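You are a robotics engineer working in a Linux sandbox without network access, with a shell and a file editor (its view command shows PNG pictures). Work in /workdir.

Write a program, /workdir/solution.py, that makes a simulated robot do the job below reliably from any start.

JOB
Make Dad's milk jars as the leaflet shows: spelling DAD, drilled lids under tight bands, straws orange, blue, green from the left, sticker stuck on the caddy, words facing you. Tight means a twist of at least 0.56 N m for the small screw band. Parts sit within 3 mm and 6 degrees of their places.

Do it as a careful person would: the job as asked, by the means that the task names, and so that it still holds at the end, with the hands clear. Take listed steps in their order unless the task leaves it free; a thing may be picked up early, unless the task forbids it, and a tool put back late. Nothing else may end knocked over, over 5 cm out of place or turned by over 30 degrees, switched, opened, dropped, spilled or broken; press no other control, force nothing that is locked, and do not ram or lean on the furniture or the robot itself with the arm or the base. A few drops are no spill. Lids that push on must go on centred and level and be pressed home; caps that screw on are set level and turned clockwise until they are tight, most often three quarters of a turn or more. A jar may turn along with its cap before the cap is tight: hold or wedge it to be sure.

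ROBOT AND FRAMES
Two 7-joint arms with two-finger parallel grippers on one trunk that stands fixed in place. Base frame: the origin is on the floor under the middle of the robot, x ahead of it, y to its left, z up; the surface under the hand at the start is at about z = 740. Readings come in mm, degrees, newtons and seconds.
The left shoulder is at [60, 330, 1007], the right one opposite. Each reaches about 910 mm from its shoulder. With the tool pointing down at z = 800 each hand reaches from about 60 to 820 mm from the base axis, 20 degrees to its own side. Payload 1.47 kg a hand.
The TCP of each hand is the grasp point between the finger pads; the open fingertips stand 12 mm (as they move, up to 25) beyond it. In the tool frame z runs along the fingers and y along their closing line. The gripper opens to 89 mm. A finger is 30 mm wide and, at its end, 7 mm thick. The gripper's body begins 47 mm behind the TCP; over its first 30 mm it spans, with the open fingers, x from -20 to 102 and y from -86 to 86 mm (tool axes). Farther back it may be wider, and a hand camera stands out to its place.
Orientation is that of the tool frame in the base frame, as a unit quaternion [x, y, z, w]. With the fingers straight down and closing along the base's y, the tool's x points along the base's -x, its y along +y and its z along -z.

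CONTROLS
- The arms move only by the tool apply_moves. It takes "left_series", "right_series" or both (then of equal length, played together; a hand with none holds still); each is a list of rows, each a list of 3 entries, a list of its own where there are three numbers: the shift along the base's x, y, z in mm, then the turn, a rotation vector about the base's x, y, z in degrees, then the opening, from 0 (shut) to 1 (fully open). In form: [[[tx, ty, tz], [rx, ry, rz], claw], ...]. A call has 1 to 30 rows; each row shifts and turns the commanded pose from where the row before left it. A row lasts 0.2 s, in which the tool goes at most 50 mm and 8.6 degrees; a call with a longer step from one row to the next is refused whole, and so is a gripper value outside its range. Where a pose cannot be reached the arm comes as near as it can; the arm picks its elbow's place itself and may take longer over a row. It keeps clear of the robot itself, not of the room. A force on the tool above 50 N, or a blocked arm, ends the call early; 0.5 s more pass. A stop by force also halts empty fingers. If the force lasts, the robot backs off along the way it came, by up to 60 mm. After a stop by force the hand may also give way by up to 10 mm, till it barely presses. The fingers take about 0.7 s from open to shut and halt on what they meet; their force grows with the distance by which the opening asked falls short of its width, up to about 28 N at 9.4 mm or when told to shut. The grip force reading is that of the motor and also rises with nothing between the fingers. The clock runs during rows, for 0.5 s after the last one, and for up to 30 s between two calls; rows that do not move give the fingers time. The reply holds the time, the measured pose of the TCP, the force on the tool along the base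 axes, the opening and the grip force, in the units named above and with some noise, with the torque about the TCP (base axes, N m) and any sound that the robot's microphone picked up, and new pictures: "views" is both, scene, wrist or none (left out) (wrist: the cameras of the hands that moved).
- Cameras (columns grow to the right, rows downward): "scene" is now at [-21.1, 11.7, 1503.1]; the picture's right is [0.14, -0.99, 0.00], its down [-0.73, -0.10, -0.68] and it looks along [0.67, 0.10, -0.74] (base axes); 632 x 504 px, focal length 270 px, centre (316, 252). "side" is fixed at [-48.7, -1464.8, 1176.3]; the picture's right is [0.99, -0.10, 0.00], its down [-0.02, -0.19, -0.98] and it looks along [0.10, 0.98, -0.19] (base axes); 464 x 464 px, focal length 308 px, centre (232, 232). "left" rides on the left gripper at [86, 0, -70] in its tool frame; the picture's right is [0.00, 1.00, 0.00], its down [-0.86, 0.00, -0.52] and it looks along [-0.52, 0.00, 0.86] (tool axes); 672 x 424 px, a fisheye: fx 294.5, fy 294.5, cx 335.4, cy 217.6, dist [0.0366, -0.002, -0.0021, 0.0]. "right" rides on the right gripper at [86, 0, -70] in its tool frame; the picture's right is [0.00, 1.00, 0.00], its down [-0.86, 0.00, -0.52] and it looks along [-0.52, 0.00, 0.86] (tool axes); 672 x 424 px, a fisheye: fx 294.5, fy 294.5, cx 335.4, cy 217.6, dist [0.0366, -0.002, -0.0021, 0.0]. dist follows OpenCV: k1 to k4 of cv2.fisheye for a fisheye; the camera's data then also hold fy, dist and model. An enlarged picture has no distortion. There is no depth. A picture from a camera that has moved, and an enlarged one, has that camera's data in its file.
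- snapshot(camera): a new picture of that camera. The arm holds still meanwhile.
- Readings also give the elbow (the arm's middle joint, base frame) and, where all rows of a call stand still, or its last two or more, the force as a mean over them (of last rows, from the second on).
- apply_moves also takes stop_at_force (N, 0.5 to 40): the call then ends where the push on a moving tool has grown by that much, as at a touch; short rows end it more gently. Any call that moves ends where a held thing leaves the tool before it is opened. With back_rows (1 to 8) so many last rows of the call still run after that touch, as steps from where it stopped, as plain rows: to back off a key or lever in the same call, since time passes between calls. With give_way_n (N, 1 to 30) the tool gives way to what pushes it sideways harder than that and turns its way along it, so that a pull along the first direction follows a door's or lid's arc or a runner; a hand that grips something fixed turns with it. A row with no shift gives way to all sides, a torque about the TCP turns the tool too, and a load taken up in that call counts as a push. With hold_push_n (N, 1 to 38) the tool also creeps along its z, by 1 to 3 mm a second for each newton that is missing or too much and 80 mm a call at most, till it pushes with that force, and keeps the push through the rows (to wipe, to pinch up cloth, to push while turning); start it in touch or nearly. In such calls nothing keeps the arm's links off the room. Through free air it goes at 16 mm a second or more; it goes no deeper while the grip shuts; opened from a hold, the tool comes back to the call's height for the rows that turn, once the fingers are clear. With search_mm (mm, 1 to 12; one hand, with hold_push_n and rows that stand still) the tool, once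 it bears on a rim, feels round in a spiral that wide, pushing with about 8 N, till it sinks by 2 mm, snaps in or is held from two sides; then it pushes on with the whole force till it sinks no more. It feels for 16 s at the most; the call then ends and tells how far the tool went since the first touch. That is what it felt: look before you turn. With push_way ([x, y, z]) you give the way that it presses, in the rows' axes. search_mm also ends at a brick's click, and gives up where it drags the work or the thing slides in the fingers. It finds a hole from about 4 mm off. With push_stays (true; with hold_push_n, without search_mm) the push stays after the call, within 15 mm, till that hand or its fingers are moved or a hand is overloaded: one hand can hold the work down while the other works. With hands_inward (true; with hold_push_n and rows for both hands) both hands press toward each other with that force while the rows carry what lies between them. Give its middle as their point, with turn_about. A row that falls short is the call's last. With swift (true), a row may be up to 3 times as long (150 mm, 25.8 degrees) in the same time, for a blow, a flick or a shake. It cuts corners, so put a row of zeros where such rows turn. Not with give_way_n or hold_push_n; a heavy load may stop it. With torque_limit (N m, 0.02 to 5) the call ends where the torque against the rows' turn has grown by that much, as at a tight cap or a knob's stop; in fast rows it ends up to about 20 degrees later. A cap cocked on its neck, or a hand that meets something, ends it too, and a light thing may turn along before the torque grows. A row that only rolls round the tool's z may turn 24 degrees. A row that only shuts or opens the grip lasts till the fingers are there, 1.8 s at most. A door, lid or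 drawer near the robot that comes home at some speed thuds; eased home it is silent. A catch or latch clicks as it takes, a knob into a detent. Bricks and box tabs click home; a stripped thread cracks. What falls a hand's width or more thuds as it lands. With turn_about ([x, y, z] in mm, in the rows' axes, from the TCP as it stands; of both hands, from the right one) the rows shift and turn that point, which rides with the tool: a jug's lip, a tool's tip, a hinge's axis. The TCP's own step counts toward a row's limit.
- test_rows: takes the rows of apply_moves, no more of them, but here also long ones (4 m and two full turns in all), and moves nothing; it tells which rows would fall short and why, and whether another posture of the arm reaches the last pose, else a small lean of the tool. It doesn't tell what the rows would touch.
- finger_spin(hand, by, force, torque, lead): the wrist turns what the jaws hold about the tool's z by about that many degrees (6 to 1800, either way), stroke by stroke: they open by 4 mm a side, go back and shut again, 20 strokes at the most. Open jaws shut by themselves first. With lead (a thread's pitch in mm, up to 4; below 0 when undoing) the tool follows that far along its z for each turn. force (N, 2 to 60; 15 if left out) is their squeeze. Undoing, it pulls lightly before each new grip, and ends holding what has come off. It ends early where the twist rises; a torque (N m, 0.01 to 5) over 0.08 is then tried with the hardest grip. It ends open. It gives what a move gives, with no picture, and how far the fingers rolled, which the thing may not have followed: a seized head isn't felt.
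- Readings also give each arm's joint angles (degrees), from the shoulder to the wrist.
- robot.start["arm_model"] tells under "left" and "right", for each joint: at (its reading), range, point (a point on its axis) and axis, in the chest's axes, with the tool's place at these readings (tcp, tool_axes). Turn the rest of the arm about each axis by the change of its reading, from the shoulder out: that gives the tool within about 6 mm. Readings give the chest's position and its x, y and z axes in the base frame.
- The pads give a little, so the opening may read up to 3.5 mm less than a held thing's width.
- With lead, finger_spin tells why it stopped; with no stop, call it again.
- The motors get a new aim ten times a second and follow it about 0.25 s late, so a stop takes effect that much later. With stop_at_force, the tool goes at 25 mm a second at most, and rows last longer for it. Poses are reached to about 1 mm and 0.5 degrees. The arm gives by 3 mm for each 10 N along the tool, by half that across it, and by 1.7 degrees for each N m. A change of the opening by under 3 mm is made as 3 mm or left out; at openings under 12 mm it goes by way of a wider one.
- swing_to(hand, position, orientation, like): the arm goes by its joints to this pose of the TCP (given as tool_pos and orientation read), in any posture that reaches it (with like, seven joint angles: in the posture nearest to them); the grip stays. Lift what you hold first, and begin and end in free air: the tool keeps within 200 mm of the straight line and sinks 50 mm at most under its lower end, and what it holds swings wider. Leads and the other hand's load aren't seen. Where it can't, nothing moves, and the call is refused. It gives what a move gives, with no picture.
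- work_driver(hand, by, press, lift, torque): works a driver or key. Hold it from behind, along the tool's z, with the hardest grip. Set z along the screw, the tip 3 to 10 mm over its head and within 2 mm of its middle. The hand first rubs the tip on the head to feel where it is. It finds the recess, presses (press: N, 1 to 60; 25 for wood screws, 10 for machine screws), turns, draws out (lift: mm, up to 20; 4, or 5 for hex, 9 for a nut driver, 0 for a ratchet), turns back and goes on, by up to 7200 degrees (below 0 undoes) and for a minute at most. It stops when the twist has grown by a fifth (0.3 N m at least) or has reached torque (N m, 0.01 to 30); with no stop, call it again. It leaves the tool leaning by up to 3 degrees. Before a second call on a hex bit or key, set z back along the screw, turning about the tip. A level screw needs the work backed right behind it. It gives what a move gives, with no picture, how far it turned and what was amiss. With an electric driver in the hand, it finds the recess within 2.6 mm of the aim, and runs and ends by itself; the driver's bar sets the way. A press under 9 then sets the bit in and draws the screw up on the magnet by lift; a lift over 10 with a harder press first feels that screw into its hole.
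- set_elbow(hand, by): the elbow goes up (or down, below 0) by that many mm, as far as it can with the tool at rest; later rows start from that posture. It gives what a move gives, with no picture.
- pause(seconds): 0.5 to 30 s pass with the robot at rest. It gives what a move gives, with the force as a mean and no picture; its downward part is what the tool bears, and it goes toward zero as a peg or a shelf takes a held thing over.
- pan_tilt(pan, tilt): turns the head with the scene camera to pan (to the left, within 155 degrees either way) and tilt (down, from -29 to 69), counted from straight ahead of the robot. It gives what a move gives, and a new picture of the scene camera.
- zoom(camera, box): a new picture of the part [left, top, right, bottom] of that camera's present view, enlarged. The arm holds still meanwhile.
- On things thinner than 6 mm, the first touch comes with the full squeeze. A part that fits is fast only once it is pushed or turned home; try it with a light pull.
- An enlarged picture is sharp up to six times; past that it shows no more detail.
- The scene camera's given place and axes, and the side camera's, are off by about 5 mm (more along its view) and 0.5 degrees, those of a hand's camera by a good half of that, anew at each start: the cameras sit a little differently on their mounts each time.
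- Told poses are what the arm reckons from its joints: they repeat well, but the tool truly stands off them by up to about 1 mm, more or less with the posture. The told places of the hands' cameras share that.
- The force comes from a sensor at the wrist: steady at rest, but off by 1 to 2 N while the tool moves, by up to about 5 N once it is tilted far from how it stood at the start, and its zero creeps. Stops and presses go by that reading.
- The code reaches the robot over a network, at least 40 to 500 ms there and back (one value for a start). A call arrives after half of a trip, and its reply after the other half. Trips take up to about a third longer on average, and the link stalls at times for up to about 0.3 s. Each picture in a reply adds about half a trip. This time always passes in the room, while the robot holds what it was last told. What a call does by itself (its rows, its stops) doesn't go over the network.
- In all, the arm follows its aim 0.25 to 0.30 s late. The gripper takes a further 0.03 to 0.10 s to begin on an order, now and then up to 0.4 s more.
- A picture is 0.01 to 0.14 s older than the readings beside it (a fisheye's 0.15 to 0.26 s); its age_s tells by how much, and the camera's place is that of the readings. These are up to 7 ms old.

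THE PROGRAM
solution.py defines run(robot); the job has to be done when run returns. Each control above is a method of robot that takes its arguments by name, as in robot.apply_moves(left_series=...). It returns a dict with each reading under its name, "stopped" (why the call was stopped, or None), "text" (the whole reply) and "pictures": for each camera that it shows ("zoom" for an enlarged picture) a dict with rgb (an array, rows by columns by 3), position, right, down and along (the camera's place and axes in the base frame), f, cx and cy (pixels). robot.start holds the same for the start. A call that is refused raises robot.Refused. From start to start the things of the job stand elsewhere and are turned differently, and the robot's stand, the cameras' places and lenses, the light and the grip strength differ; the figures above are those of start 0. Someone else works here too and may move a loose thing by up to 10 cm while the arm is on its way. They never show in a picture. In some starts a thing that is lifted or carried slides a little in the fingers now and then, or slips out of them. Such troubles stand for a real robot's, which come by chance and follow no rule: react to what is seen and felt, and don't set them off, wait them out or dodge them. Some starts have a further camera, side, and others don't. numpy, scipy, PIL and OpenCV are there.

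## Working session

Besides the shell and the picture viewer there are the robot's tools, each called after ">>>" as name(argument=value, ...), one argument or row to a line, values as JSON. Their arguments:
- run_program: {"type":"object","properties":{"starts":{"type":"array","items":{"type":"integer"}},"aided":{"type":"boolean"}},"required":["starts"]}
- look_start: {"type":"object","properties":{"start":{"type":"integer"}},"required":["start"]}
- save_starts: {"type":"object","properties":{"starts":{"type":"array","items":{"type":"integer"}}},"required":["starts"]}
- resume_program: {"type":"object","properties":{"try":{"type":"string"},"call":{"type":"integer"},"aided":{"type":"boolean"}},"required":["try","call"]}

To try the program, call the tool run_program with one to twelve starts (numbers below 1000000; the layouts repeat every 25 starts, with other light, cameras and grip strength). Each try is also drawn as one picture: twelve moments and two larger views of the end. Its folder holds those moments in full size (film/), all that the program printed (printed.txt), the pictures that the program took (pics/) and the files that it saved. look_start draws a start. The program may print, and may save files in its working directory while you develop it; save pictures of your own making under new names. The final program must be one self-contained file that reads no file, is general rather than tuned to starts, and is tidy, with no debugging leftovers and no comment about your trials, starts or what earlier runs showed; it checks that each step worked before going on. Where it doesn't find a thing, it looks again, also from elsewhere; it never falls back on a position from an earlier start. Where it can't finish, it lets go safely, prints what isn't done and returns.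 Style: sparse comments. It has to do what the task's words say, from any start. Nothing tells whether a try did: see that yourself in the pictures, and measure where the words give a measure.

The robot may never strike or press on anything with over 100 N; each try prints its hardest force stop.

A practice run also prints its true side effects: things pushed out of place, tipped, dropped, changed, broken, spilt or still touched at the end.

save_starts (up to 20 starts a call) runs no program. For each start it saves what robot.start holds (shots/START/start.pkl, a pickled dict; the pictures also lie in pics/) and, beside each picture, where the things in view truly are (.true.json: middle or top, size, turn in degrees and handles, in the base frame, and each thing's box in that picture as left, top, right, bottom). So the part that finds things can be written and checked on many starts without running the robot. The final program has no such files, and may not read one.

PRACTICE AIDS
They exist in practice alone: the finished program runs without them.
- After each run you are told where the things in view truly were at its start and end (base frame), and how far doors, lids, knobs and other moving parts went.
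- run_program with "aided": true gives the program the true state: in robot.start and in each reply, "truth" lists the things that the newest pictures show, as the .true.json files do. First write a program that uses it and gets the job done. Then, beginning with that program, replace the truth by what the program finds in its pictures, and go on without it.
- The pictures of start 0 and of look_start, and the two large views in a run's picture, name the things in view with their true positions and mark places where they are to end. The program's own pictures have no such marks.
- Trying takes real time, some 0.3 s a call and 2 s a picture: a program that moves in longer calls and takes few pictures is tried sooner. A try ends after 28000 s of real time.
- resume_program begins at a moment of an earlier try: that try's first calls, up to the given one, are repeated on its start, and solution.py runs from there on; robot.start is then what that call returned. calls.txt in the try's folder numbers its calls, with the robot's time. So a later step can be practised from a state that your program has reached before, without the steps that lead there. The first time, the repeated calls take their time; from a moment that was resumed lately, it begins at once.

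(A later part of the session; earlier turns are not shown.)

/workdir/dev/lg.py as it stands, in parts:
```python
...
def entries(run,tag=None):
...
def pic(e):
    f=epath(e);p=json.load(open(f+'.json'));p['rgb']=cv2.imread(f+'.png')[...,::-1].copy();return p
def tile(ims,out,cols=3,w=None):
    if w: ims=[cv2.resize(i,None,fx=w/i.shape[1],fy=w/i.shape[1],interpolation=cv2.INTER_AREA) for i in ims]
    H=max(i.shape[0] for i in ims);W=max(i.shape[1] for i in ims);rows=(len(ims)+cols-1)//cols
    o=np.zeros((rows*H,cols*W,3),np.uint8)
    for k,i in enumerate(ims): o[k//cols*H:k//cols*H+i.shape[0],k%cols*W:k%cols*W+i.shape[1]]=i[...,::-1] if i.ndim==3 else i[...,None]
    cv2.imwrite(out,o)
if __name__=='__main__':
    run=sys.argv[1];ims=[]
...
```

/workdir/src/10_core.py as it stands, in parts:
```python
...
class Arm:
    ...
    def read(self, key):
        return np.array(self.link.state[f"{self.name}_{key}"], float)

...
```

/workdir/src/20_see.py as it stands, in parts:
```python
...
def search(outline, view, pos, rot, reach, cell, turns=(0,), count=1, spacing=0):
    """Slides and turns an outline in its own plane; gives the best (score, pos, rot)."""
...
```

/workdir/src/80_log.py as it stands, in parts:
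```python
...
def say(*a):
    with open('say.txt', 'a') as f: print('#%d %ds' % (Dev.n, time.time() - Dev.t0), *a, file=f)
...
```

```bash
cd /workdir && sed -n '/===== jar 1/,/===== jar 2/p' runs/045_start55/say.txt | cut -c1-210 | head -42; grep -n "set_down\|let_go" runs/045_start55/moves.txt | cut -c1-200 | head
```

```text
#135 404s ===== jar 1 time 226.1
#139 412s survey jar 0.66(602,190) 0.63(589,283) 0.56(587,392)
#143 420s place_jar.examine_jar jar 0.59 [585.04 394.7  806.3 ] yaw 0.0 tilt 0.0 true [587.0, 395.0] yaw 86 tilt 0 z [746.0, 841.0]
#143 421s place_jar.examine_jar read_label 0.20 D yaw 130.4
#146 429s place_jar.examine_jar jar 0.68 [588.08 396.4  805.9 ] yaw 0.0 tilt 0.0 true [587.0, 395.0] yaw 86 tilt 0 z [746.0, 841.0]
#146 430s place_jar.examine_jar read_label 0.20 D yaw 50.3
#149 438s place_jar.examine_jar jar 0.67 [589.95 393.69 806.41] yaw 0.0 tilt 0.0 true [587.0, 395.0] yaw 86 tilt 0 z [746.0, 841.0]
#149 439s place_jar.examine_jar read_label 0.79 D yaw -4.2
#152 448s place_jar.look_down.see jar 0.64 [588.16 396.3  806.93] yaw 0.0 tilt 0.0 true [587.0, 395.0] yaw 86 tilt 0 z [746.0, 841.0]
#157 454s place_jar.see jar 0.62 [587.64 396.59 805.95] yaw 0.0 tilt 0.0 true [587.0, 395.0] yaw 86 tilt 0 z [746.0, 841.0]
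#158 459s    place_jar left [588.1, 396.3, 815.5] F [0.2, -0.3, 0.1] T [0.04, 0.03, 0.0] gap 68.8 
#162 469s place_jar.__init__ jar 0.53 [588.78 396.43 805.9 ] yaw 0.0 tilt 0.0 true [588.0, 395.0] yaw 86 tilt 0 z [746.0, 841.0]
#165 488s    place_jar.carry left [439.0, 396.1, 833.5] F [0.2, -0.3, -2.2] T [0.05, 0.04, 0.01] gap 54.4 
#167 492s place_jar.carry held jar [-0.11  0.34 10.8 ] slide [0. 0. 0.] tilt 0.2 pos [439.48 395.98 823.1 ] true [439.0, 395.0] yaw 86 tilt 0 z [764.0, 859.0]
#168 511s    place_jar.carry left [387.0, 190.6, 833.8] F [0.4, -0.1, -2.4] T [0.01, 0.06, -0.01] gap 54.4 
#169 515s    place_jar.carry left [384.6, 183.0, 834.2] F [0.0, -0.1, -2.5] T [0.01, 0.0, 0.0] gap 54.4 
#171 519s place_jar.carry held jar [-0.11  0.34 10.8 ] slide [0. 0. 0.] tilt 0.2 pos [384.32 183.23 823.4 ] true [385.0, 185.0] yaw -90 tilt 0 z [764.0, 860.0]
#172 522s    place_jar.carry left [384.7, 182.9, 851.3] F [0.3, -0.2, -2.4] T [0.03, 0.03, 0.0] gap 54.4 
#174 526s place_jar.carry.look jar 0.69 [385.24 180.89 841.66] yaw -176.3 tilt 0.8 true [385.0, 184.0] yaw -90 tilt 0 z [781.0, 877.0]
#174 526s place_jar.carry held jar [ 1.86  0.34 10.14] slide [ 1.97  0.   -0.66] tilt 0.9 pos [384.31 181.06 840.96] true [385.0, 184.0] yaw -90 tilt 0 z [781.0, 877.0]
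#175 549s    place_jar.carry left [384.1, -79.8, 851.2] F [0.3, -0.2, -2.3] T [0.03, 0.05, 0.0] gap 54.4 
#177 554s place_jar.carry.look jar 0.46 [384.31 -82.88 838.91] yaw -176.0 tilt 2.1 true [384.0, -78.0] yaw -90 tilt 1 z [776.0, 873.0]
#177 554s place_jar.carry held jar [ 3.12  0.34 13.14] slide [1.26 0.   3.  ] tilt 3.1 pos [383.66 -82.71 838.22] true [384.0, -78.0] yaw -90 tilt 1 z [776.0, 873.0]
#178 556s place_jar.see caddy 0.67 [428.09  -8.54 773.79] yaw -0.2 tilt 0.0 true [428.0, -7.0] yaw -90 tilt 0 z [740.0, 774.0]
#179 564s    place_jar.carry left [454.5, -80.0, 854.2] F [0.1, -0.3, -2.2] T [0.02, 0.0, 0.01] gap 54.4 
#181 569s place_jar.carry.look jar 0.60 [454.05 -81.81 840.55] yaw -176.0 tilt 1.1 true [454.0, -77.0] yaw -90 tilt 3 z [778.0, 877.0]
#181 569s place_jar.carry held jar [ 2.13  0.34 14.45] slide [-0.99  0.    1.31] tilt 4.1 pos [453.53 -81.61 839.87] true [454.0, -77.0] yaw -90 tilt 3 z [778.0, 877.0]
#184 578s    place_jar.lower left [454.6, -81.9, 847.2] F [0.4, -0.4, -2.3] T [0.04, 0.06, 0.01] gap 54.4 stopped in row 5 (left hand): the force on the tool changed by as much
#185 624s    place_jar left [457.2, -80.5, 846.1] F [-1.7, -1.5, 2.6] T [0.04, 0.12, 0.01] gap 54.4 
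#185 624s ['chest position: [-0.2, 0.1, 1007.0]', 'chest axes: [[1.0, 0.0, 0.0001], [0.0, 1.0, 0.0], [-0.0001, 0.0, 1.0]]', 'head pan, tilt: [0.1, 50.0]']
#186 628s    place_jar.lower left [457.5, -79.7, 846.5] F [-1.0, -1.4, -0.8] T [-0.02, 0.12, -0.02] gap 54.4 stopped in row 3 (left hand): the force on the tool changed by as much
#188 638s    place_jar.carry left [383.1, -81.4, 855.8] F [0.5, -0.3, -2.3] T [0.04, 0.07, 0.0] gap 54.4 
#190 642s place_jar.carry held jar [ 2.13  0.34 14.45] slide [0. 0. 0.] tilt 4.1 pos [382.37 -82.5  840.54] true [382.0, -77.0] yaw -90 tilt 7 z [778.0, 879.0]
#190 642s TROUBLE place_jar the jar didn't go into its pocket
#193 650s    let_go.set_down left [382.9, -81.0, 851.1] F [0.3, -0.3, -2.2] T [0.04, 0.06, 0.01] gap 54.4 stopped in row 6 (left hand): the force on the tool changed by as much
#200 674s survey caddy 0.82(430,-8) 0.63(430,65) 0.62(430,-82) 0.52(424,135) 0.51(594,-308) 0.49(533,-235)
#205 682s place_jar.visit_caddy.measure_caddy.see caddy 0.80 [427.97  -5.94 773.95] yaw -0.2 tilt 0.0 true [428.0, -7.0] yaw -90 tilt 0 z [740.0, 774.0]
#209 691s survey jar 0.68(602,190) 0.64(589,284) 0.53(407,-77)
#213 699s place_jar.examine_jar jar 0.67 [585.87 287.45 806.65] yaw 0.0 tilt 0.0 true [588.0, 287.0] yaw -92 tilt 0 z [746.0, 841.0]
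#213 700s place_jar.examine_jar read_label 0.73 D yaw 177.8
#217 715s place_jar.look_down.see jar 0.64 [587.93 283.82 806.47] yaw 0.0 tilt 0.0 true [588.0, 287.0] yaw -92 tilt 0 z [746.0, 841.0]
#222 723s place_jar.see jar 0.58 [588.4  284.03 805.98] yaw 0.0 tilt 0.0 true [588.0, 287.0] yaw -92 tilt 0 z [746.0, 841.0]
191:#191 359.3 let_go apply_moves r n3 d[ 0.  0. 15.] r[0. 0. 0.] g6.0  -> [300.0, -500.0, 1014.8] F [0.0, 0.2, -0.2] T [-0.03, 0.0, 0.0] g 6.1 j [-35 -37   0 141   0  75  54] 
192:#192 360.5 let_go swing_to r  {'hand': 'right', 'position': [300.0, -500.0, 1000.0]} -> [300.3, -499.8, 999.8] F [0.2, 0.0, 0.0] T [-0.01, 0.02, 0.0] g 6.1 j [-35 -36   0 144   0  73  54] 
193:#193 362.6 let_go.set_down apply_moves l n30 d[  0.     0.   -99.79] r[0. 0. 0.] g0.0 {'stop_at_force': 3} -> [382.9, -81.0, 851.1] F [0.3, -0.3, -2.2] T [0.04, 0.06, 0.01] g 54.4 j [ 35  22  20 1
194:#194 363.9 let_go.set_down apply_moves l n1 d[0. 0. 0.] r[0. 0. 0.] g70.4  -> [383.0, -81.2, 851.4] F [0.4, -0.5, 0.0] T [0.08, 0.06, 0.0] g 70.9 j [ 35  22  20 109 -11  55 -31] 
195:#195 365.4 let_go apply_moves l n3 d[ 0.  0. 15.] r[0. 0. 0.] g70.4  -> [382.9, -81.5, 866.2] F [0.4, -0.4, -0.2] T [0.07, 0.07, 0.01] g 70.9 j [ 34  20  20 109 -10  57 -31] 
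196:#196 366.9 let_go apply_moves l n3 d[ 0.   0.  68.9] r[0. 0. 0.] g70.4  -> [383.2, -81.2, 935.0] F [0.5, -0.3, -0.3] T [0.05, 0.06, 0.0] g 70.9 j [ 34  15  21 103  -8  66 -33] 
197:#197 369.9 let_go swing_to l  {'hand': 'left', 'position': [300.0, 500.0, 1000.0]} -> [299.8, 500.4, 999.7] F [0.4, -0.4, -0.1] T [0.07, 0.06, 0.0] g 70.9 j [-36 -36   0 144   0  73  54] 
320:#320 606.3 let_go apply_moves r n3 d[ 0.  0. 15.] r[0. 0. 0.] g6.0  -> [300.1, -499.9, 1015.3] F [0.4, 0.2, -0.2] T [-0.04, 0.05, -0.01] g 6.1 j [-35 -37   0 141   0  75  54] 
321:#321 607.5 let_go swing_to r  {'hand': 'right', 'position': [300.0, -500.0, 1000.0]} -> [300.2, -500.0, 999.3] F [-0.1, 0.1, -0.2] T [-0.02, -0.02, 0.0] g 6.1 j [-35 -36   0 144   0  73  54] 
322:#322 609.8 let_go apply_moves l n3 d[ 0.  0. 15.] r[0. 0. 0.] g88.8  -> [470.4, 0.1, 1064.8] F [0.3, -0.4, -0.4] T [0.06, 0.04, 0.01] g 88.9 j [38 10  1 89  0 81 39] 
```

```bash
cd /workdir && python3 dev/lg.py 045_start55 4 400 place_jar.__init__:0 place_jar.carry.look:0,1,2,3,4,5 place_jar.see:1
```

```text
(no output)
```

View /workdir/pics/m.png

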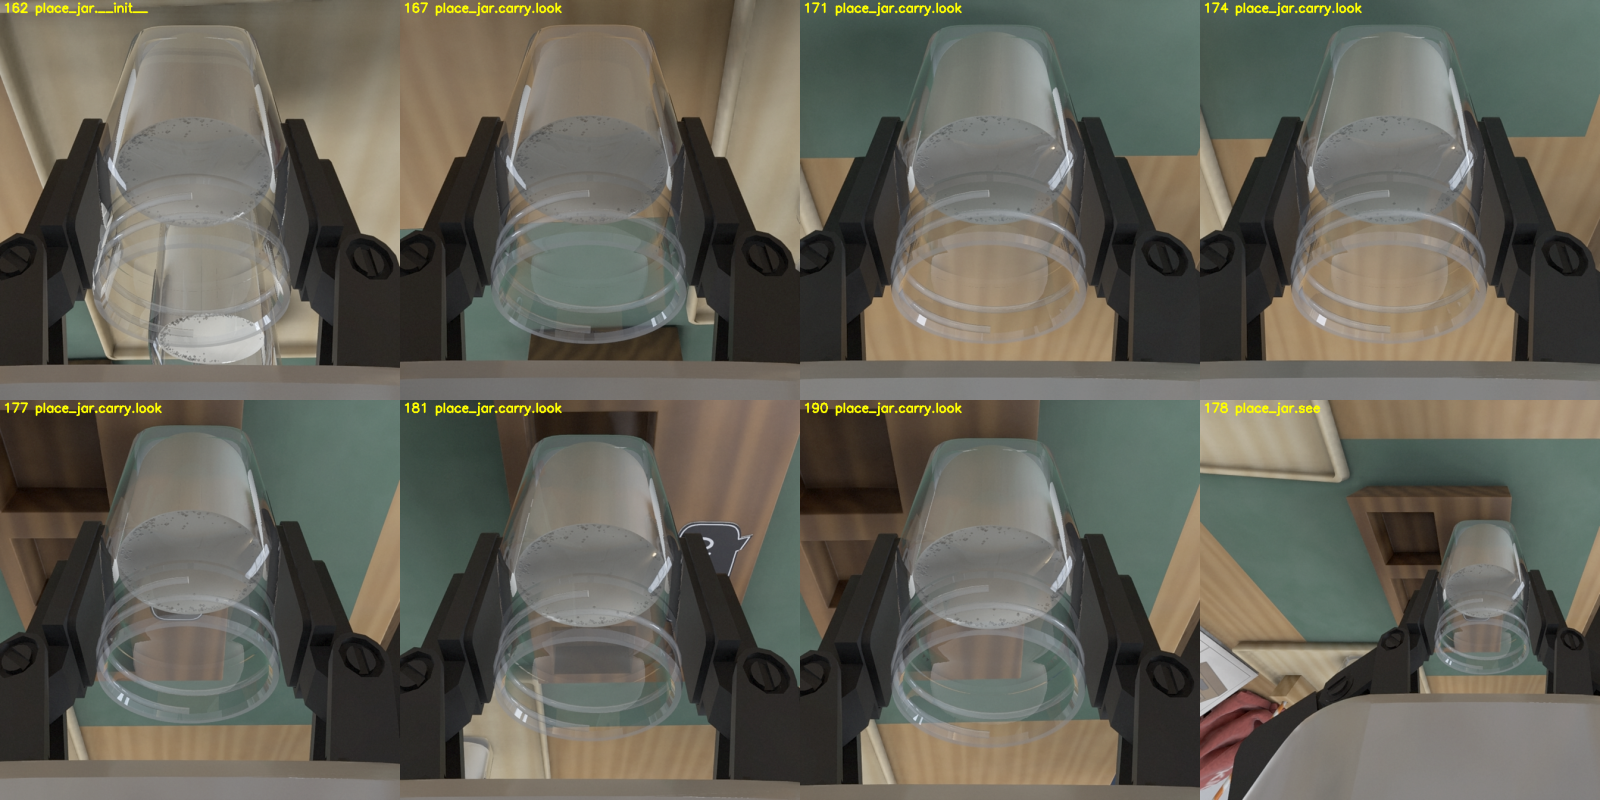

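```bash
cd /workdir && sed -n '/===== jar 3/,/TROUBLE/p' runs/045_start62/say.txt | cut -c1-210 | tail -7; grep "^#26[0-9] " runs/045_start62/moves.txt | cut -c1-220; grep -A12 "TROUBLE place_jar.__init__" runs/045_start62/say.txt | cut -c1-200 | tail -11; echo; sed -n '/===== turning/,/===== laying/p' runs/045_start58/say.txt | cut -c1-210;  sed -n '/===== turning/,/===== laying/p' runs/045_start50/say.txt | cut -c1-210; grep "peel_sticker apply" runs/045_start62/moves.txt | cut -c1-200 | tail -12
```

```text
#251 673s place_jar.examine_jar read_label 0.23 A yaw 10.4
#254 680s place_jar.examine_jar jar 0.70 [568.56 290.91 806.54] yaw 0.0 tilt 0.0 true [569.0, 292.0] yaw 3 tilt 0 z [746.0, 841.0]
#254 681s place_jar.examine_jar read_label 0.47 D yaw -78.0
#257 687s place_jar.look_down.see jar 0.60 [568.81 291.63 806.65] yaw 0.0 tilt 0.0 true [569.0, 292.0] yaw 3 tilt 0 z [746.0, 841.0]
#260 691s place_jar.see jar 0.67 [569.21 291.25 805.94] yaw 0.0 tilt 0.0 true [569.0, 292.0] yaw 3 tilt 0 z [746.0, 841.0]
#261 695s    place_jar left [569.0, 292.0, 816.4] F [0.5, -0.3, 0.4] T [0.04, 0.05, -0.02] gap 68.8 
#263 699s TROUBLE place_jar.__init__.feel the jar is not in the hand
#260 388.7 place_jar.see zoom l  {'camera': 'left'}
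#261 393.1 place_jar apply_moves l n18 d[  0.    0.  -58.6] r[0. 0. 0.] g69.0 {'stop_at_force': 5} -> [569.0, 292.0, 816.4] F [0.5, -0.3, 0.4] T [0.04, 0.05, -0.02] g 68.8 j [-14  21  19 118 -10  43  23] 
#262 394.2 place_jar.__init__ pause l  {'seconds': 0.5} -> [569.1, 292.0, 816.6] F [0.4, 0.0, 0.6] T [-0.01, 0.03, -0.02] g 68.8 j [-14  21  19 118 -10  43  23] 
#263 395.7 place_jar.__init__ apply_moves l n1 d[0. 0. 0.] r[0. 0. 0.] g0.0  -> [569.2, 292.1, 816.7] F [1.1, -0.1, 0.7] T [0.06, 0.04, -0.02] g 57.6 j [-13  21  18 118 -10  43  23] 
#264 397.0 let_go apply_moves r n3 d[ 0.  0. 15.] r[0. 0. 0.] g6.0  -> [300.2, -500.0, 1015.5] F [-0.4, 0.1, -0.3] T [-0.02, -0.06, -0.01] g 6.4 j [-36 -37   0 141   0  75  54] 
#265 397.8 let_go swing_to r  {'hand': 'right', 'position': [300.0, -500.0, 1000.0]} -> [300.0, -499.9, 1000.0] F [-0.5, 0.0, -0.1] T [0.0, -0.08, 0.0] g 6.4 j [-36 -37   0 144   0  73  54] 
#266 399.0 let_go.set_down apply_moves l n19 d[  0.    0.  -61.6] r[0. 0. 0.] g0.0 {'stop_at_force': 3} -> [569.3, 292.5, 817.2] F [1.1, -0.1, 0.4] T [0.07, -0.01, -0.02] g 55.2 j [-13  20  18 118 -10  43  23] stopped in
#267 400.0 let_go.set_down apply_moves l n1 d[0. 0. 0.] r[0. 0. 0.] g71.2  -> [569.0, 292.3, 816.9] F [0.3, -0.2, 0.4] T [0.01, 0.02, -0.01] g 70.7 j [-13  20  18 118 -10  42  23] 
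#268 401.2 let_go apply_moves l n3 d[ 0.  0. 15.] r[0. 0. 0.] g71.2  -> [568.8, 291.8, 832.1] F [0.1, -0.4, 0.3] T [0.06, -0.01, -0.02] g 70.7 j [-14  19  19 118  -9  45  22] 
#269 402.7 let_go apply_moves l n4 d[  0.    0.  102.8] r[0. 0. 0.] g71.2  -> [568.5, 291.7, 934.9] F [0.1, -0.4, 0.2] T [0.05, -0.01, -0.02] g 70.7 j [-14  10  20 111  -4  60  19] 
#273 717s survey caddy 0.76(421,-5) 0.62(471,-5) 0.61(421,68) 0.53(421,141) 0.53(853,283) 0.51(872,230)
#278 724s place_jar.visit_caddy.measure_caddy.see caddy 0.72 [429.31  -5.09 774.5 ] yaw 0.8 tilt 0.0 true [428.0, -5.0] yaw -90 tilt 0 z [740.0, 774.0]
#282 732s survey jar 0.59(561,292) 0.45(455,-7) 0.44(456,-77)
#286 740s place_jar.examine_jar jar 0.60 [566.29 292.87 806.  ] yaw 0.0 tilt 0.0 true [567.0, 292.0] yaw 9 tilt 0 z [746.0, 841.0]
#286 741s place_jar.examine_jar read_label 0.21 D yaw 113.2
#289 748s place_jar.examine_jar jar 0.67 [567.73 291.91 806.39] yaw 0.0 tilt 0.0 true [567.0, 292.0] yaw 9 tilt 0 z [746.0, 841.0]
#289 748s place_jar.examine_jar read_label 0.23 D yaw 44.1
#292 756s place_jar.examine_jar jar 0.71 [566.47 290.54 806.5 ] yaw 0.0 tilt 0.0 true [567.0, 292.0] yaw 9 tilt 0 z [746.0, 841.0]
#292 757s place_jar.examine_jar read_label 0.75 D yaw -80.1
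#295 762s place_jar.look_down.see jar 0.60 [566.67 291.36 806.63] yaw 0.0 tilt 0.0 true [567.0, 292.0] yaw 9 tilt 0 z [746.0, 841.0]
#298 766s place_jar.see jar 0.67 [566.71 290.92 805.92] yaw 0.0 tilt 0.0 true [567.0, 292.0] yaw 9 tilt 0 z [746.0, 841.0]

#15 27s ===== turning the caddy to the front time 26.4
#20 34s survey caddy 0.72(607,32) 0.57(595,-17) 0.56(678,17) 0.52(536,47) 0.51(814,393) 0.51(533,-235)
#25 40s place_caddy.measure_caddy.see caddy 0.83 [614.01  29.19 772.93] yaw -101.1 tilt 0.0 true [614.0, 29.0] yaw 169 tilt 0 z [740.0, 774.0]
#28 45s place_caddy.see caddy 0.53 [626.3   42.15 772.95] yaw -94.8 tilt 0.0 
#29 48s    place_caddy left [621.1, 62.1, 787.9] F [-0.8, 0.3, 1.3] T [0.03, -0.02, 0.03] gap 84.0 stopped in row 11 (left hand): the force on the tool changed by as muc
#30 49s TROUBLE place_caddy the fingers missed the caddy's deck
#38 63s survey caddy 0.76(548,53) 0.58(542,0) 0.56(619,44) 0.52(474,59) 0.51(533,-235) 0.50(819,396)
#43 71s place_caddy.measure_caddy.see caddy 0.84 [554.02  48.07 773.11] yaw -94.9 tilt 0.0 true [554.0, 47.0] yaw 175 tilt 0 z [740.0, 774.0]
#46 75s place_caddy.see caddy 0.75 [553.15  48.19 773.56] yaw -94.9 tilt 0.0 true [554.0, 47.0] yaw 175 tilt 0 z [740.0, 774.0]
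#47 77s    place_caddy left [557.2, 81.6, 778.1] F [0.2, 0.3, 0.0] T [-0.05, 0.04, 0.0] gap 84.0 
#52 92s    place_caddy left [394.3, -4.6, 778.2] F [-0.6, 0.0, -4.4] T [0.05, 0.05, -0.01] gap 64.0 stopped in row 8 (left hand): the force on the tool changed by as much
#57 98s place_caddy.measure_caddy.see caddy 0.81 [428.57  -4.38 773.22] yaw 0.0 tilt 0.0 true [428.0, -6.0] yaw -90 tilt 0 z [740.0, 774.0]
#58 100s ===== laying the sticker time 94.5
#15 27s ===== turning the caddy to the front time 27.2
#20 34s survey caddy 0.76(601,32) 0.67(655,35) 0.58(595,109) 0.54(646,109) 0.52(604,-38) 0.51(543,-234)
#25 41s place_caddy.measure_caddy.see caddy 0.82 [603.54  36.29 772.92] yaw 2.0 tilt 0.0 true [604.0, 34.0] yaw -88 tilt 0 z [740.0, 774.0]
#28 45s place_caddy.see caddy 0.75 [603.58  35.56 773.77] yaw 2.0 tilt 0.0 true [604.0, 34.0] yaw -88 tilt 0 z [740.0, 774.0]
#29 48s    place_caddy left [569.3, 35.6, 777.7] F [0.1, -0.4, 0.1] T [0.07, 0.02, 0.0] gap 84.0 
#34 61s    place_caddy left [393.4, -4.0, 778.1] F [0.1, -0.1, -5.1] T [0.04, 0.15, -0.02] gap 64.0 stopped in row 8 (left hand): the force on the tool changed by as much
#39 67s place_caddy.measure_caddy.see caddy 0.82 [428.12  -4.83 773.56] yaw -0.1 tilt 0.0 true [428.0, -7.0] yaw -90 tilt 0 z [740.0, 774.0]
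#40 69s ===== laying the sticker time 68.3
#54 72.8 lay_sticker.peel_sticker apply_moves l n10 d[ 113.69 -246.42  -95.55] r[-31.56 -15.14   1.26] g0.0  -> [563.2, -282.2, 854.6] F [-1.1, 0.8, 0.0] T [-0.09, -0.13, 0.06] g 0.0 j [ 44  53   9  7
#55 74.0 lay_sticker.peel_sticker apply_moves l n3 d[  0.  -0. -70.] r[ 0.  0. -0.] g0.0  -> [564.2, -282.7, 784.6] F [-0.9, 0.7, 0.1] T [-0.06, -0.1, 0.04] g 0.0 j [ 43  61  10  69   7  17 -24] 
#57 77.3 lay_sticker.peel_sticker apply_moves l n11 d[  0.     0.   -20.15] r[0. 0. 0.] g0.0 {'stop_at_force': 4} -> [564.2, -282.8, 774.5] F [-1.1, 0.6, 0.5] T [-0.03, -0.1, 0.05] g 0.0 j [ 43  62  1
#58 79.5 lay_sticker.peel_sticker apply_moves l n8 d[0. 0. 0.] r[0. 0. 0.] g0.0 {'hold_push_n': 18, 'push_stays': True} -> [563.3, -281.9, 774.2] F [-0.7, -0.3, 17.8] T [-0.13, -0.18, 0.04] g 0.0 j [ 
#60 80.7 lay_sticker.peel_sticker apply_moves r n2 d[ 28.64   1.99 -44.92] r[-0.06  0.03 -4.78] g24.0  -> [514.0, -361.0, 796.3] F [0.0, 0.3, -0.1] T [0.02, 0.01, -0.03] g 23.7 j [ 22  52 -24 154   1 
#62 84.0 lay_sticker.peel_sticker apply_moves r n8 d[20.34  0.01 -0.12] r[0. 0. 0.] g24.0 {'stop_at_force': 5} -> [534.4, -360.8, 797.0] F [-0.1, 0.1, 0.2] T [0.02, 0.05, 0.0] g 23.7 j [ 23  52 -26 15
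#64 86.3 lay_sticker.peel_sticker apply_moves r n1 d[0. 0. 0.] r[0. 0. 0.] g0.0  -> [535.1, -360.4, 799.6] F [-0.5, 0.7, 4.9] T [-0.09, -0.2, -0.04] g 1.6 j [ 23  52 -26 151   1 -87 112] 
#65 88.3 lay_sticker.peel_sticker apply_moves r n7 d[ 0.  0. 14.] r[0. 0. 0.] g0.0  -> [534.4, -361.0, 811.1] F [-0.1, 0.1, 0.1] T [0.01, 0.03, -0.02] g 0.3 j [ 23  48 -26 153   0 -84 111] 
#66 89.9 lay_sticker.peel_sticker apply_moves r n5 d[ 0.  0. 26.] r[0. 0. 0.] g0.0  -> [533.5, -360.9, 836.8] F [-0.1, 0.1, 0.2] T [0.03, 0.04, -0.01] g 0.3 j [ 24  42 -28 156  -2 -81 109] 
#67 91.1 lay_sticker.peel_sticker apply_moves l n3 d[ 0.  0. 22.] r[0. 0. 0.] g0.0  -> [558.6, -276.9, 774.3] F [-1.3, 0.2, 0.5] T [-0.06, -0.16, 0.07] g 0.0 j [ 43  60  10  72   6  14 -24] 
#69 93.5 lay_sticker.peel_sticker apply_moves l n3 d[ 0.   0.  85.7] r[0. 0. 0.] g0.0  -> [558.8, -276.8, 860.6] F [-1.0, 0.6, -0.1] T [-0.06, -0.12, 0.05] g 0.0 j [ 43  51  10  74   6  22 -22] 
#70 97.6 lay_sticker.peel_sticker apply_moves l n17 d[-108.7  476.9   90. ] r[25.19 23.53 33.78] g0.0  -> [449.9, 200.8, 950.2] F [-0.1, 0.0, 0.2] T [0.0, -0.02, -0.01] g 0.0 j [ 27 -10  -8 131  -2  5
```

```bash
cd /workdir && cat > dev/sum.py <<'E'
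import re,sys,glob
for r in sorted(glob.glob('/workdir/runs/%s*'%sys.argv[1])):
    L=open(r+'/say.txt').read().split('\n');o=[];last=None
    for l in L:
        if '=====' in l:
            step=l.split('===== ')[1].split(' time')[0]
            if step[:3] in('jar','lid','ban') or 'straw' in step: o.append('|'+step.replace('the ','').replace(' straw','').replace(' ',''))
        m=re.search(r'see caddy .*true \[(.*?)\] yaw (\S+)',l)
        if m and m.groups()!=last and 'place_caddy' not in l: o.append('C(%s,%s)'%(m[1].replace('.0','').replace(' ',''),m[2])); last=m.groups()
        if re.search(r'place_(band|lid|jar)\.\S*lower (right|left)',l): o.append('%.0f'%float(re.search(r'\[(.*?)\]',l)[1].split(',')[2]))
        if 'sight_straw straw_axis' in l: o.append('ax')
        if 'fingers rolled' in l: o.append('spin'+re.search(r'fingers rolled: (\S+?)\.',l)[1]+''.join(re.findall(r'at about( [\d.]+)',l)))
        m=re.search(r'slide \[(.*?)\]',l)
        if m and any(abs(float(x))>0 for x in m[1].split()): o.append('slide['+','.join('%.1f'%float(x) for x in m[1].split())+']')
        if 'SOUND' in l: o.append(l[-40:])
        if 'TROUBLE' in l: o.append('<'+l.split(' ',4)[4]+'>')
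        if 'END' in l: o.append(l[:90])
    print(r.split('start')[1],' '.join(o))
E
python3 dev/sum.py 045; sed -n '/===== jar 1/,/===== lid 1/p' runs/045_start50/say.txt | grep -v examine | cut -c1-190 | sed -n '1,22p'
python3 - <<'E'
import re,glob,numpy as np
R=[]
for f in glob.glob('/workdir/runs/04[05]*/say.txt'):
    L=open(f).read().split('\n')
    for a,b in zip(L,L[1:]):
        m=re.search(r'read_label (\S+) (\S) yaw (\S+)',b);t=re.search(r'true \[.*?\] yaw (\S+)',a)
        if m and t and float(m[1])>0.3: R.append((float(m[1]),(float(m[3])-float(t[1])+90+180)%360-180))
R=np.array(sorted(R));print(len(R));print(' '.join('%.2f:%.0f'%tuple(r) for r in R))
E
```

```text
50 C(428,-7,-90) |jar1 slide[0.7,0.0,1.7] 842 824 |jar2 C(426,4,-89) 822 |jar3 828 #293 926s END [] ['lid 1', 'lid 2', 'lid 3', 'band 1', 'tightening band 1', 'band 2', 'tig
51 C(428,-5,-90) |jar1 <another jar stands in the fingers' way> 822 |jar2 822 |jar3 823 #285 819s END [] ['lid 1', 'lid 2', 'lid 3', 'band 1', 'tightening band 1', 'band 2', 'tig
54 C(427,-4,-90) |jar1 <another jar stands in the fingers' way> 822 |jar2 822 |jar3 824 #263 874s END [] ['lid 1', 'lid 2', 'lid 3', 'band 1', 'tightening band 1', 'band 2', 'tig
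55 C(428,-6,-90) C(428,-7,-90) |jar1 slide[2.0,0.0,-0.7] slide[1.3,0.0,3.0] slide[-1.0,0.0,1.3] 847 846 <the jar didn't go into its pocket> slide[0.3,0.0,3.4] 826 |jar2 822 |jar3 <no jar with a label that is wanted> <no jar was found> <no jar was found> <no jar was found> #373 1229s END [] ['jar 3', 'lid 1', 'lid 2', 'lid 3', 'band 1', 'tightening band 1', 'ban
58 <the fingers missed the caddy's deck> C(428,-6,-90) |jar1 slide[0.5,0.0,-1.4] 840 823 |jar2 822 |jar3 822 #288 859s END [] ['lid 1', 'lid 2', 'lid 3', 'band 1', 'tightening band 1', 'band 2', 'tig
59 C(429,-4,-90) |jar1 822 |jar2 822 |jar3 822 #283 817s END [] ['lid 1', 'lid 2', 'lid 3', 'band 1', 'tightening band 1', 'band 2', 'tig
62 C(428,-5,-90) |jar1 <another jar stands in the fingers' way> 822 |jar2 822 |jar3 <the jar is not in the hand> 822 #332 872s END [] ['lid 1', 'lid 2', 'lid 3', 'band 1', 'tightening band 1', 'band 2', 'tig
64 C(428,-4,-90) |jar1 823 |jar2 822 |jar3 822 #270 740s END [] ['lid 1', 'lid 2', 'lid 3', 'band 1', 'tightening band 1', 'band 2', 'tig
65 C(428,-6,-90) |jar1 839 822 |jar2 822 |jar3 823 #270 789s END [] ['lid 1', 'lid 2', 'lid 3', 'band 1', 'tightening band 1', 'band 2', 'tig
67 C(428,-6,-90) |jar1 822 |jar2 822 |jar3 823 #312 988s END [] ['lid 1', 'lid 2', 'lid 3', 'band 1', 'tightening band 1', 'band 2', 'tig
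68 C(428,-5,-90) |jar1 slide[0.2,0.0,7.0] 830 |jar2 822 |jar3 822 #264 749s END [] ['lid 1', 'lid 2', 'lid 3', 'band 1', 'tightening band 1', 'band 2', 'tig
72 C(428,-4,-90) |jar1 822 |jar2 823 |jar3 822 #274 759s END [] ['lid 1', 'lid 2', 'lid 3', 'band 1', 'tightening band 1', 'band 2', 'tig
#164 447s ===== jar 1 time 250.9
#168 455s survey jar 0.61(610,232) 0.59(547,435) 0.58(591,326)
#178 479s place_jar.look_down.see jar 0.65 [550.59 434.9  806.35] yaw 0.0 tilt 0.0 true [551.0, 434.0] yaw 120 tilt 0 z [746.0, 841.0]
#181 484s place_jar.see jar 0.62 [550.36 434.71 805.67] yaw 0.0 tilt 0.0 true [551.0, 434.0] yaw 120 tilt 0 z [746.0, 841.0]
#182 489s    place_jar left [550.7, 434.8, 815.9] F [0.0, -0.5, -0.4] T [0.09, 0.0, -0.01] gap 68.9 
#186 498s place_jar.__init__ jar 0.50 [551.28 434.99 805.1 ] yaw 0.0 tilt 0.0 true [552.0, 434.0] yaw 120 tilt 0 z [746.0, 841.0]
#189 513s    place_jar.carry left [439.3, 434.6, 833.8] F [0.4, -0.7, -2.8] T [0.13, 0.07, -0.01] gap 54.3 
#191 517s place_jar.carry held jar [ 0.18  0.55 11.1 ] slide [0. 0. 0.] tilt 0.1 pos [439.87 434.84 823.1 ] true [440.0, 434.0] yaw 120 tilt 1 z [764.0, 859.0]
#192 537s    place_jar.carry left [392.6, 223.3, 834.7] F [0.3, -0.4, -2.7] T [0.08, 0.05, -0.01] gap 54.3 
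#193 543s    place_jar.carry left [383.6, 183.6, 834.5] F [0.6, -0.5, -2.7] T [0.09, 0.1, -0.02] gap 54.3 
#195 547s place_jar.carry.look jar 0.68 [384.84 183.33 821.79] yaw 149.5 tilt 0.9 true [384.0, 184.0] yaw -90 tilt 0 z [762.0, 857.0]
#195 547s place_jar.carry held jar [ 0.89  0.55 12.81] slide [0.71 0.   1.71] tilt 1.0 pos [383.07 182.91 821.69] true [384.0, 184.0] yaw -90 tilt 0 z [762.0, 857.0]
#196 551s    place_jar.carry left [383.5, 184.6, 853.7] F [0.3, -0.6, -2.9] T [0.1, 0.06, -0.02] gap 54.3 
#198 555s place_jar.carry.look jar 0.68 [384.89 185.41 840.48] yaw 149.8 tilt 0.9 true [384.0, 186.0] yaw -90 tilt 1 z [780.0, 876.0]
#198 555s place_jar.carry held jar [ 0.89  0.55 12.81] slide [0. 0. 0.] tilt 1.0 pos [383.31 184.75 840.57] true [384.0, 186.0] yaw -90 tilt 1 z [780.0, 876.0]
#199 577s    place_jar.carry left [383.6, -79.3, 853.4] F [0.2, -0.3, -2.6] T [0.05, 0.05, -0.01] gap 54.3 
#201 581s place_jar.carry held jar [ 0.89  0.55 12.81] slide [0. 0. 0.] tilt 1.0 pos [383.17 -79.93 840.68] true [384.0, -79.0] yaw -90 tilt 1 z [780.0, 876.0]
#202 583s place_jar.see caddy 0.62 [428.59  -5.68 773.  ] yaw -0.1 tilt 0.0 true [428.0, -7.0] yaw -90 tilt 0 z [740.0, 774.0]
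#203 591s    place_jar.carry left [455.7, -78.8, 853.7] F [0.2, -0.7, -2.6] T [0.1, 0.04, 0.0] gap 54.3 
#205 594s place_jar.carry.look jar 0.58 [456.19 -79.02 840.84] yaw 149.8 tilt 1.0 true [455.0, -79.0] yaw -90 tilt 0 z [781.0, 877.0]
#205 594s place_jar.carry held jar [ 0.89  0.55 12.81] slide [0. 0. 0.] tilt 1.0 pos [454.76 -79.73 840.98] true [455.0, -79.0] yaw -90 tilt 0 z [781.0, 877.0]
#208 603s    place_jar.lower left [454.3, -80.0, 841.5] F [0.0, -1.2, -2.3] T [0.07, 0.04, 0.0] gap 54.3 stopped in row 6 (left hand): the force on the tool changed by as much
65
0.31:-164 0.31:18 0.41:5 0.41:6 0.47:8 0.47:9 0.65:3 0.67:0 0.68:-1 0.68:-0 0.68:2 0.69:-1 0.69:-1 0.69:0 0.70:-2 0.70:-1 0.70:-1 0.70:1 0.71:-1 0.71:-1 0.71:-0 0.71:0 0.71:0 0.71:0 0.72:-1 0.73:-1 0.73:-0 0.73:-0 0.73:1 0.74:0 0.74:0 0.75:-0 0.75:0 0.75:0 0.75:0 0.75:0 0.75:1 0.76:-0 0.76:0 0.76:0 0.77:-0 0.77:-0 0.77:-0 0.77:0 0.78:-0 0.78:-0 0.78:0 0.78:0 0.79:-1 0.79:-0 0.79:0 0.79:0 0.79:0 0.80:-0 0.81:0 0.82:0 0.82:1 0.82:1 0.83:-0 0.83:-0 0.83:-0 0.83:1 0.84:0 0.84:0 0.84:1
```

```bash
cd /workdir && python3 - <<'E'
import re,glob,collections,numpy as np
D=collections.defaultdict(list)
for f in glob.glob('/workdir/runs/04[05]*/say.txt'):
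    for l in open(f):
        m=re.match(r'#\d+ \d+s (\S+) (caddy|sticker|jar|lid under its band|lid|band|straw_axis|search_straw|find_fingers) (\d\.\d\d) ',l)
        if m: D[m[1],m[2]].append(float(m[3]))
for k,v in D.items(): print(k,len(v),np.round(np.percentile(v,[0,10,50,100]),2))
E
```

```text
('calibrate', 'find_fingers') 40 [0.82 0.83 0.86 0.89]
('place_caddy.measure_caddy.see', 'caddy') 41 [0.76 0.8  0.85 0.9 ]
('place_caddy.see', 'caddy') 21 [0.53 0.73 0.75 0.82]
('lay_sticker.peel_sticker.examine.see', 'sticker') 22 [0.78 0.79 0.83 0.86]
('lay_sticker.peel_sticker.see', 'sticker') 41 [0.41 0.46 0.48 0.55]
('lay_sticker.see', 'caddy') 19 [0.79 0.8  0.83 0.85]
('lay_sticker.see', 'sticker') 62 [0.7  0.71 0.73 0.75]
('press_sticker.see', 'caddy') 19 [0.82 0.84 0.86 0.88]
('press_sticker.see', 'sticker') 19 [0.79 0.8  0.82 0.84]
('place_jar.examine_jar', 'jar') 94 [0.54 0.6  0.67 0.76]
('place_jar.look_down.see', 'jar') 58 [0.54 0.6  0.63 0.67]
('place_jar.see', 'jar') 58 [0.44 0.56 0.62 0.71]
('place_jar.__init__', 'jar') 54 [0.31 0.47 0.57 0.68]
('place_jar.see', 'caddy') 54 [0.59 0.62 0.66 0.75]
('place_jar.carry.look', 'jar') 29 [0.39 0.43 0.52 0.72]
('place_lid.fetch.examine.see', 'lid') 18 [0.74 0.75 0.76 0.8 ]
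('place_lid.fetch.examine.look_down.see', 'lid') 18 [0.77 0.79 0.82 0.84]
('place_lid.fetch.take.__init__', 'lid') 18 [0.6  0.63 0.65 0.72]
('place_lid.look_down.see', 'jar') 18 [0.51 0.53 0.63 0.69]
('place_lid.look_down.see', 'lid') 19 [0.46 0.56 0.79 0.87]
('place_band.steady_caddy.visit_caddy.measure_caddy.see', 'caddy') 6 [0.57 0.57 0.57 0.59]
('place_band.fetch.examine.see', 'band') 18 [0.75 0.75 0.77 0.8 ]
('place_band.fetch.examine.look_down.see', 'band') 18 [0.74 0.74 0.76 0.79]
('place_band.fetch.take.__init__', 'band') 18 [0.55 0.59 0.67 0.73]
('place_band.look_down.see', 'lid') 18 [0.51 0.57 0.75 0.86]
('place_straw.take_straw.<genexpr>', 'search_straw') 54 [0.02 0.03 0.04 0.43]
('place_straw.take_straw', 'search_straw') 36 [0.29 0.32 0.36 0.53]
('place_straw.take_straw', 'straw_axis') 18 [0.72 0.74 0.79 0.88]
('place_straw.sight_straw', 'lid under its band') 58 [0.43 0.47 0.6  0.74]
('place_straw.sight_straw', 'straw_axis') 29 [0.76 0.77 0.8  0.85]
('place_straw.straw_stands', 'search_straw') 18 [0.27 0.36 0.38 0.58]
('inspect.straw_stands', 'search_straw') 18 [0.36 0.36 0.38 0.6 ]
('place_jar.visit_caddy.measure_caddy.see', 'caddy') 6 [0.68 0.68 0.76 0.86]
('lay_sticker.visit_caddy.measure_caddy.see', 'caddy') 2 [0.83 0.83 0.83 0.83]
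('place_lid.take.__init__', 'lid') 1 [0.63 0.63 0.63 0.63]
('place_band.look', 'band') 1 [0.56 0.56 0.56 0.56]
```

```bash
cd /workdir && grep -E "__init__ jar 0\.(3|4[0-4])|look_down.see lid 0\.[45]|place_jar.see jar 0\.4" runs/04[05]*/say.txt | cut -c1-190; cat > dev/ln.py <<'E'
exec(open('/workdir/dev/lg.py').read().split("if __name__")[0])
ims=[]
for a in sys.argv[3:]:
    r,ns=a.split(':')
    for n in ns.split(','):
        e=[e for e in entries(r) if e['n']==int(n)][0]
        im=pic(e)['rgb'];im=(255*(im/255.)**.75).astype(np.uint8);cv2.putText(im,'%s %d %s'%(r[-3:],e['n'],e['tag'][-25:]),(5,20),0,.7,(255,255,0),2);ims.append(im)
tile(ims,'/workdir/pics/m.png',int(sys.argv[1]),int(sys.argv[2]))
E
```

```text
runs/040_start41/say.txt:#340 842s place_lid.look_down.see lid 0.57 [454.92  -8.37 849.94] yaw 0.0 tilt 0.0 true [454.0, -6.0] yaw -90 tilt 0 z [846.0, 849.0]
runs/040_start41/say.txt:#376 902s place_lid.look_down.see lid 0.46 [454.33 -80.84 851.13] yaw 0.0 tilt 0.0 true [453.0, -79.0] yaw -90 tilt 2 z [846.0, 850.0]
runs/040_start41/say.txt:#399 940s place_lid.look_down.see lid 0.53 [454.65 -82.94 850.32] yaw 0.0 tilt 0.0 true [454.0, -81.0] yaw -90 tilt 0 z [846.0, 849.0]
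runs/040_start41/say.txt:#435 1039s place_band.look_down.see lid 0.57 [454.73  65.73 849.77] yaw 0.0 tilt 0.0 true [454.0, 68.0] yaw -90 tilt 0 z [846.0, 849.0]
runs/040_start41/say.txt:#474 1292s place_band.look_down.see lid 0.57 [454.91  -8.28 849.82] yaw 0.0 tilt 0.0 true [454.0, -6.0] yaw -90 tilt 0 z [846.0, 849.0]
runs/040_start41/say.txt:#516 1566s place_band.look_down.see lid 0.51 [454.54 -82.74 849.88] yaw 0.0 tilt 0.0 true [454.0, -80.0] yaw -91 tilt 0 z [846.0, 849.0]
runs/040_start46/say.txt:#218 639s place_jar.see jar 0.45 [599.16 221.38 805.72] yaw 0.0 tilt 0.0 true [599.0, 221.0] yaw -89 tilt 0 z [746.0, 841.0]
runs/040_start46/say.txt:#223 651s place_jar.__init__ jar 0.39 [599.75 220.75 805.04] yaw 0.0 tilt 0.0 true [600.0, 221.0] yaw -88 tilt 0 z [746.0, 841.0]
runs/045_start51/say.txt:#201 560s place_jar.see jar 0.47 [598.05 204.32 805.23] yaw 0.0 tilt 0.0 true [598.0, 203.0] yaw -91 tilt 0 z [746.0, 841.0]
runs/045_start51/say.txt:#206 573s place_jar.__init__ jar 0.31 [598.72 204.1  804.75] yaw 0.0 tilt 0.0 true [598.0, 203.0] yaw -91 tilt 0 z [746.0, 841.0]
runs/045_start58/say.txt:#259 753s place_jar.see jar 0.44 [605.13 220.26 804.98] yaw 0.0 tilt 0.0 true [605.0, 219.0] yaw -86 tilt 0 z [746.0, 841.0]
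runs/045_start58/say.txt:#264 766s place_jar.__init__ jar 0.37 [605.42 219.9  804.58] yaw 0.0 tilt 0.0 true [606.0, 219.0] yaw -87 tilt 0 z [746.0, 841.0]
runs/045_start65/say.txt:#236 683s place_jar.see jar 0.44 [606.38 220.28 806.28] yaw 0.0 tilt 0.0 true [606.0, 220.0] yaw -89 tilt 0 z [746.0, 841.0]
runs/045_start65/say.txt:#241 696s place_jar.__init__ jar 0.39 [607.03 220.29 805.45] yaw 0.0 tilt 0.0 true [606.0, 220.0] yaw -89 tilt 0 z [746.0, 841.0]
```

```bash
cd /workdir && python3 dev/ln.py 4 400 040_start41:340,376,399,516 045_start51:201,206 045_start58:259,264
```

```text
(no output)
```

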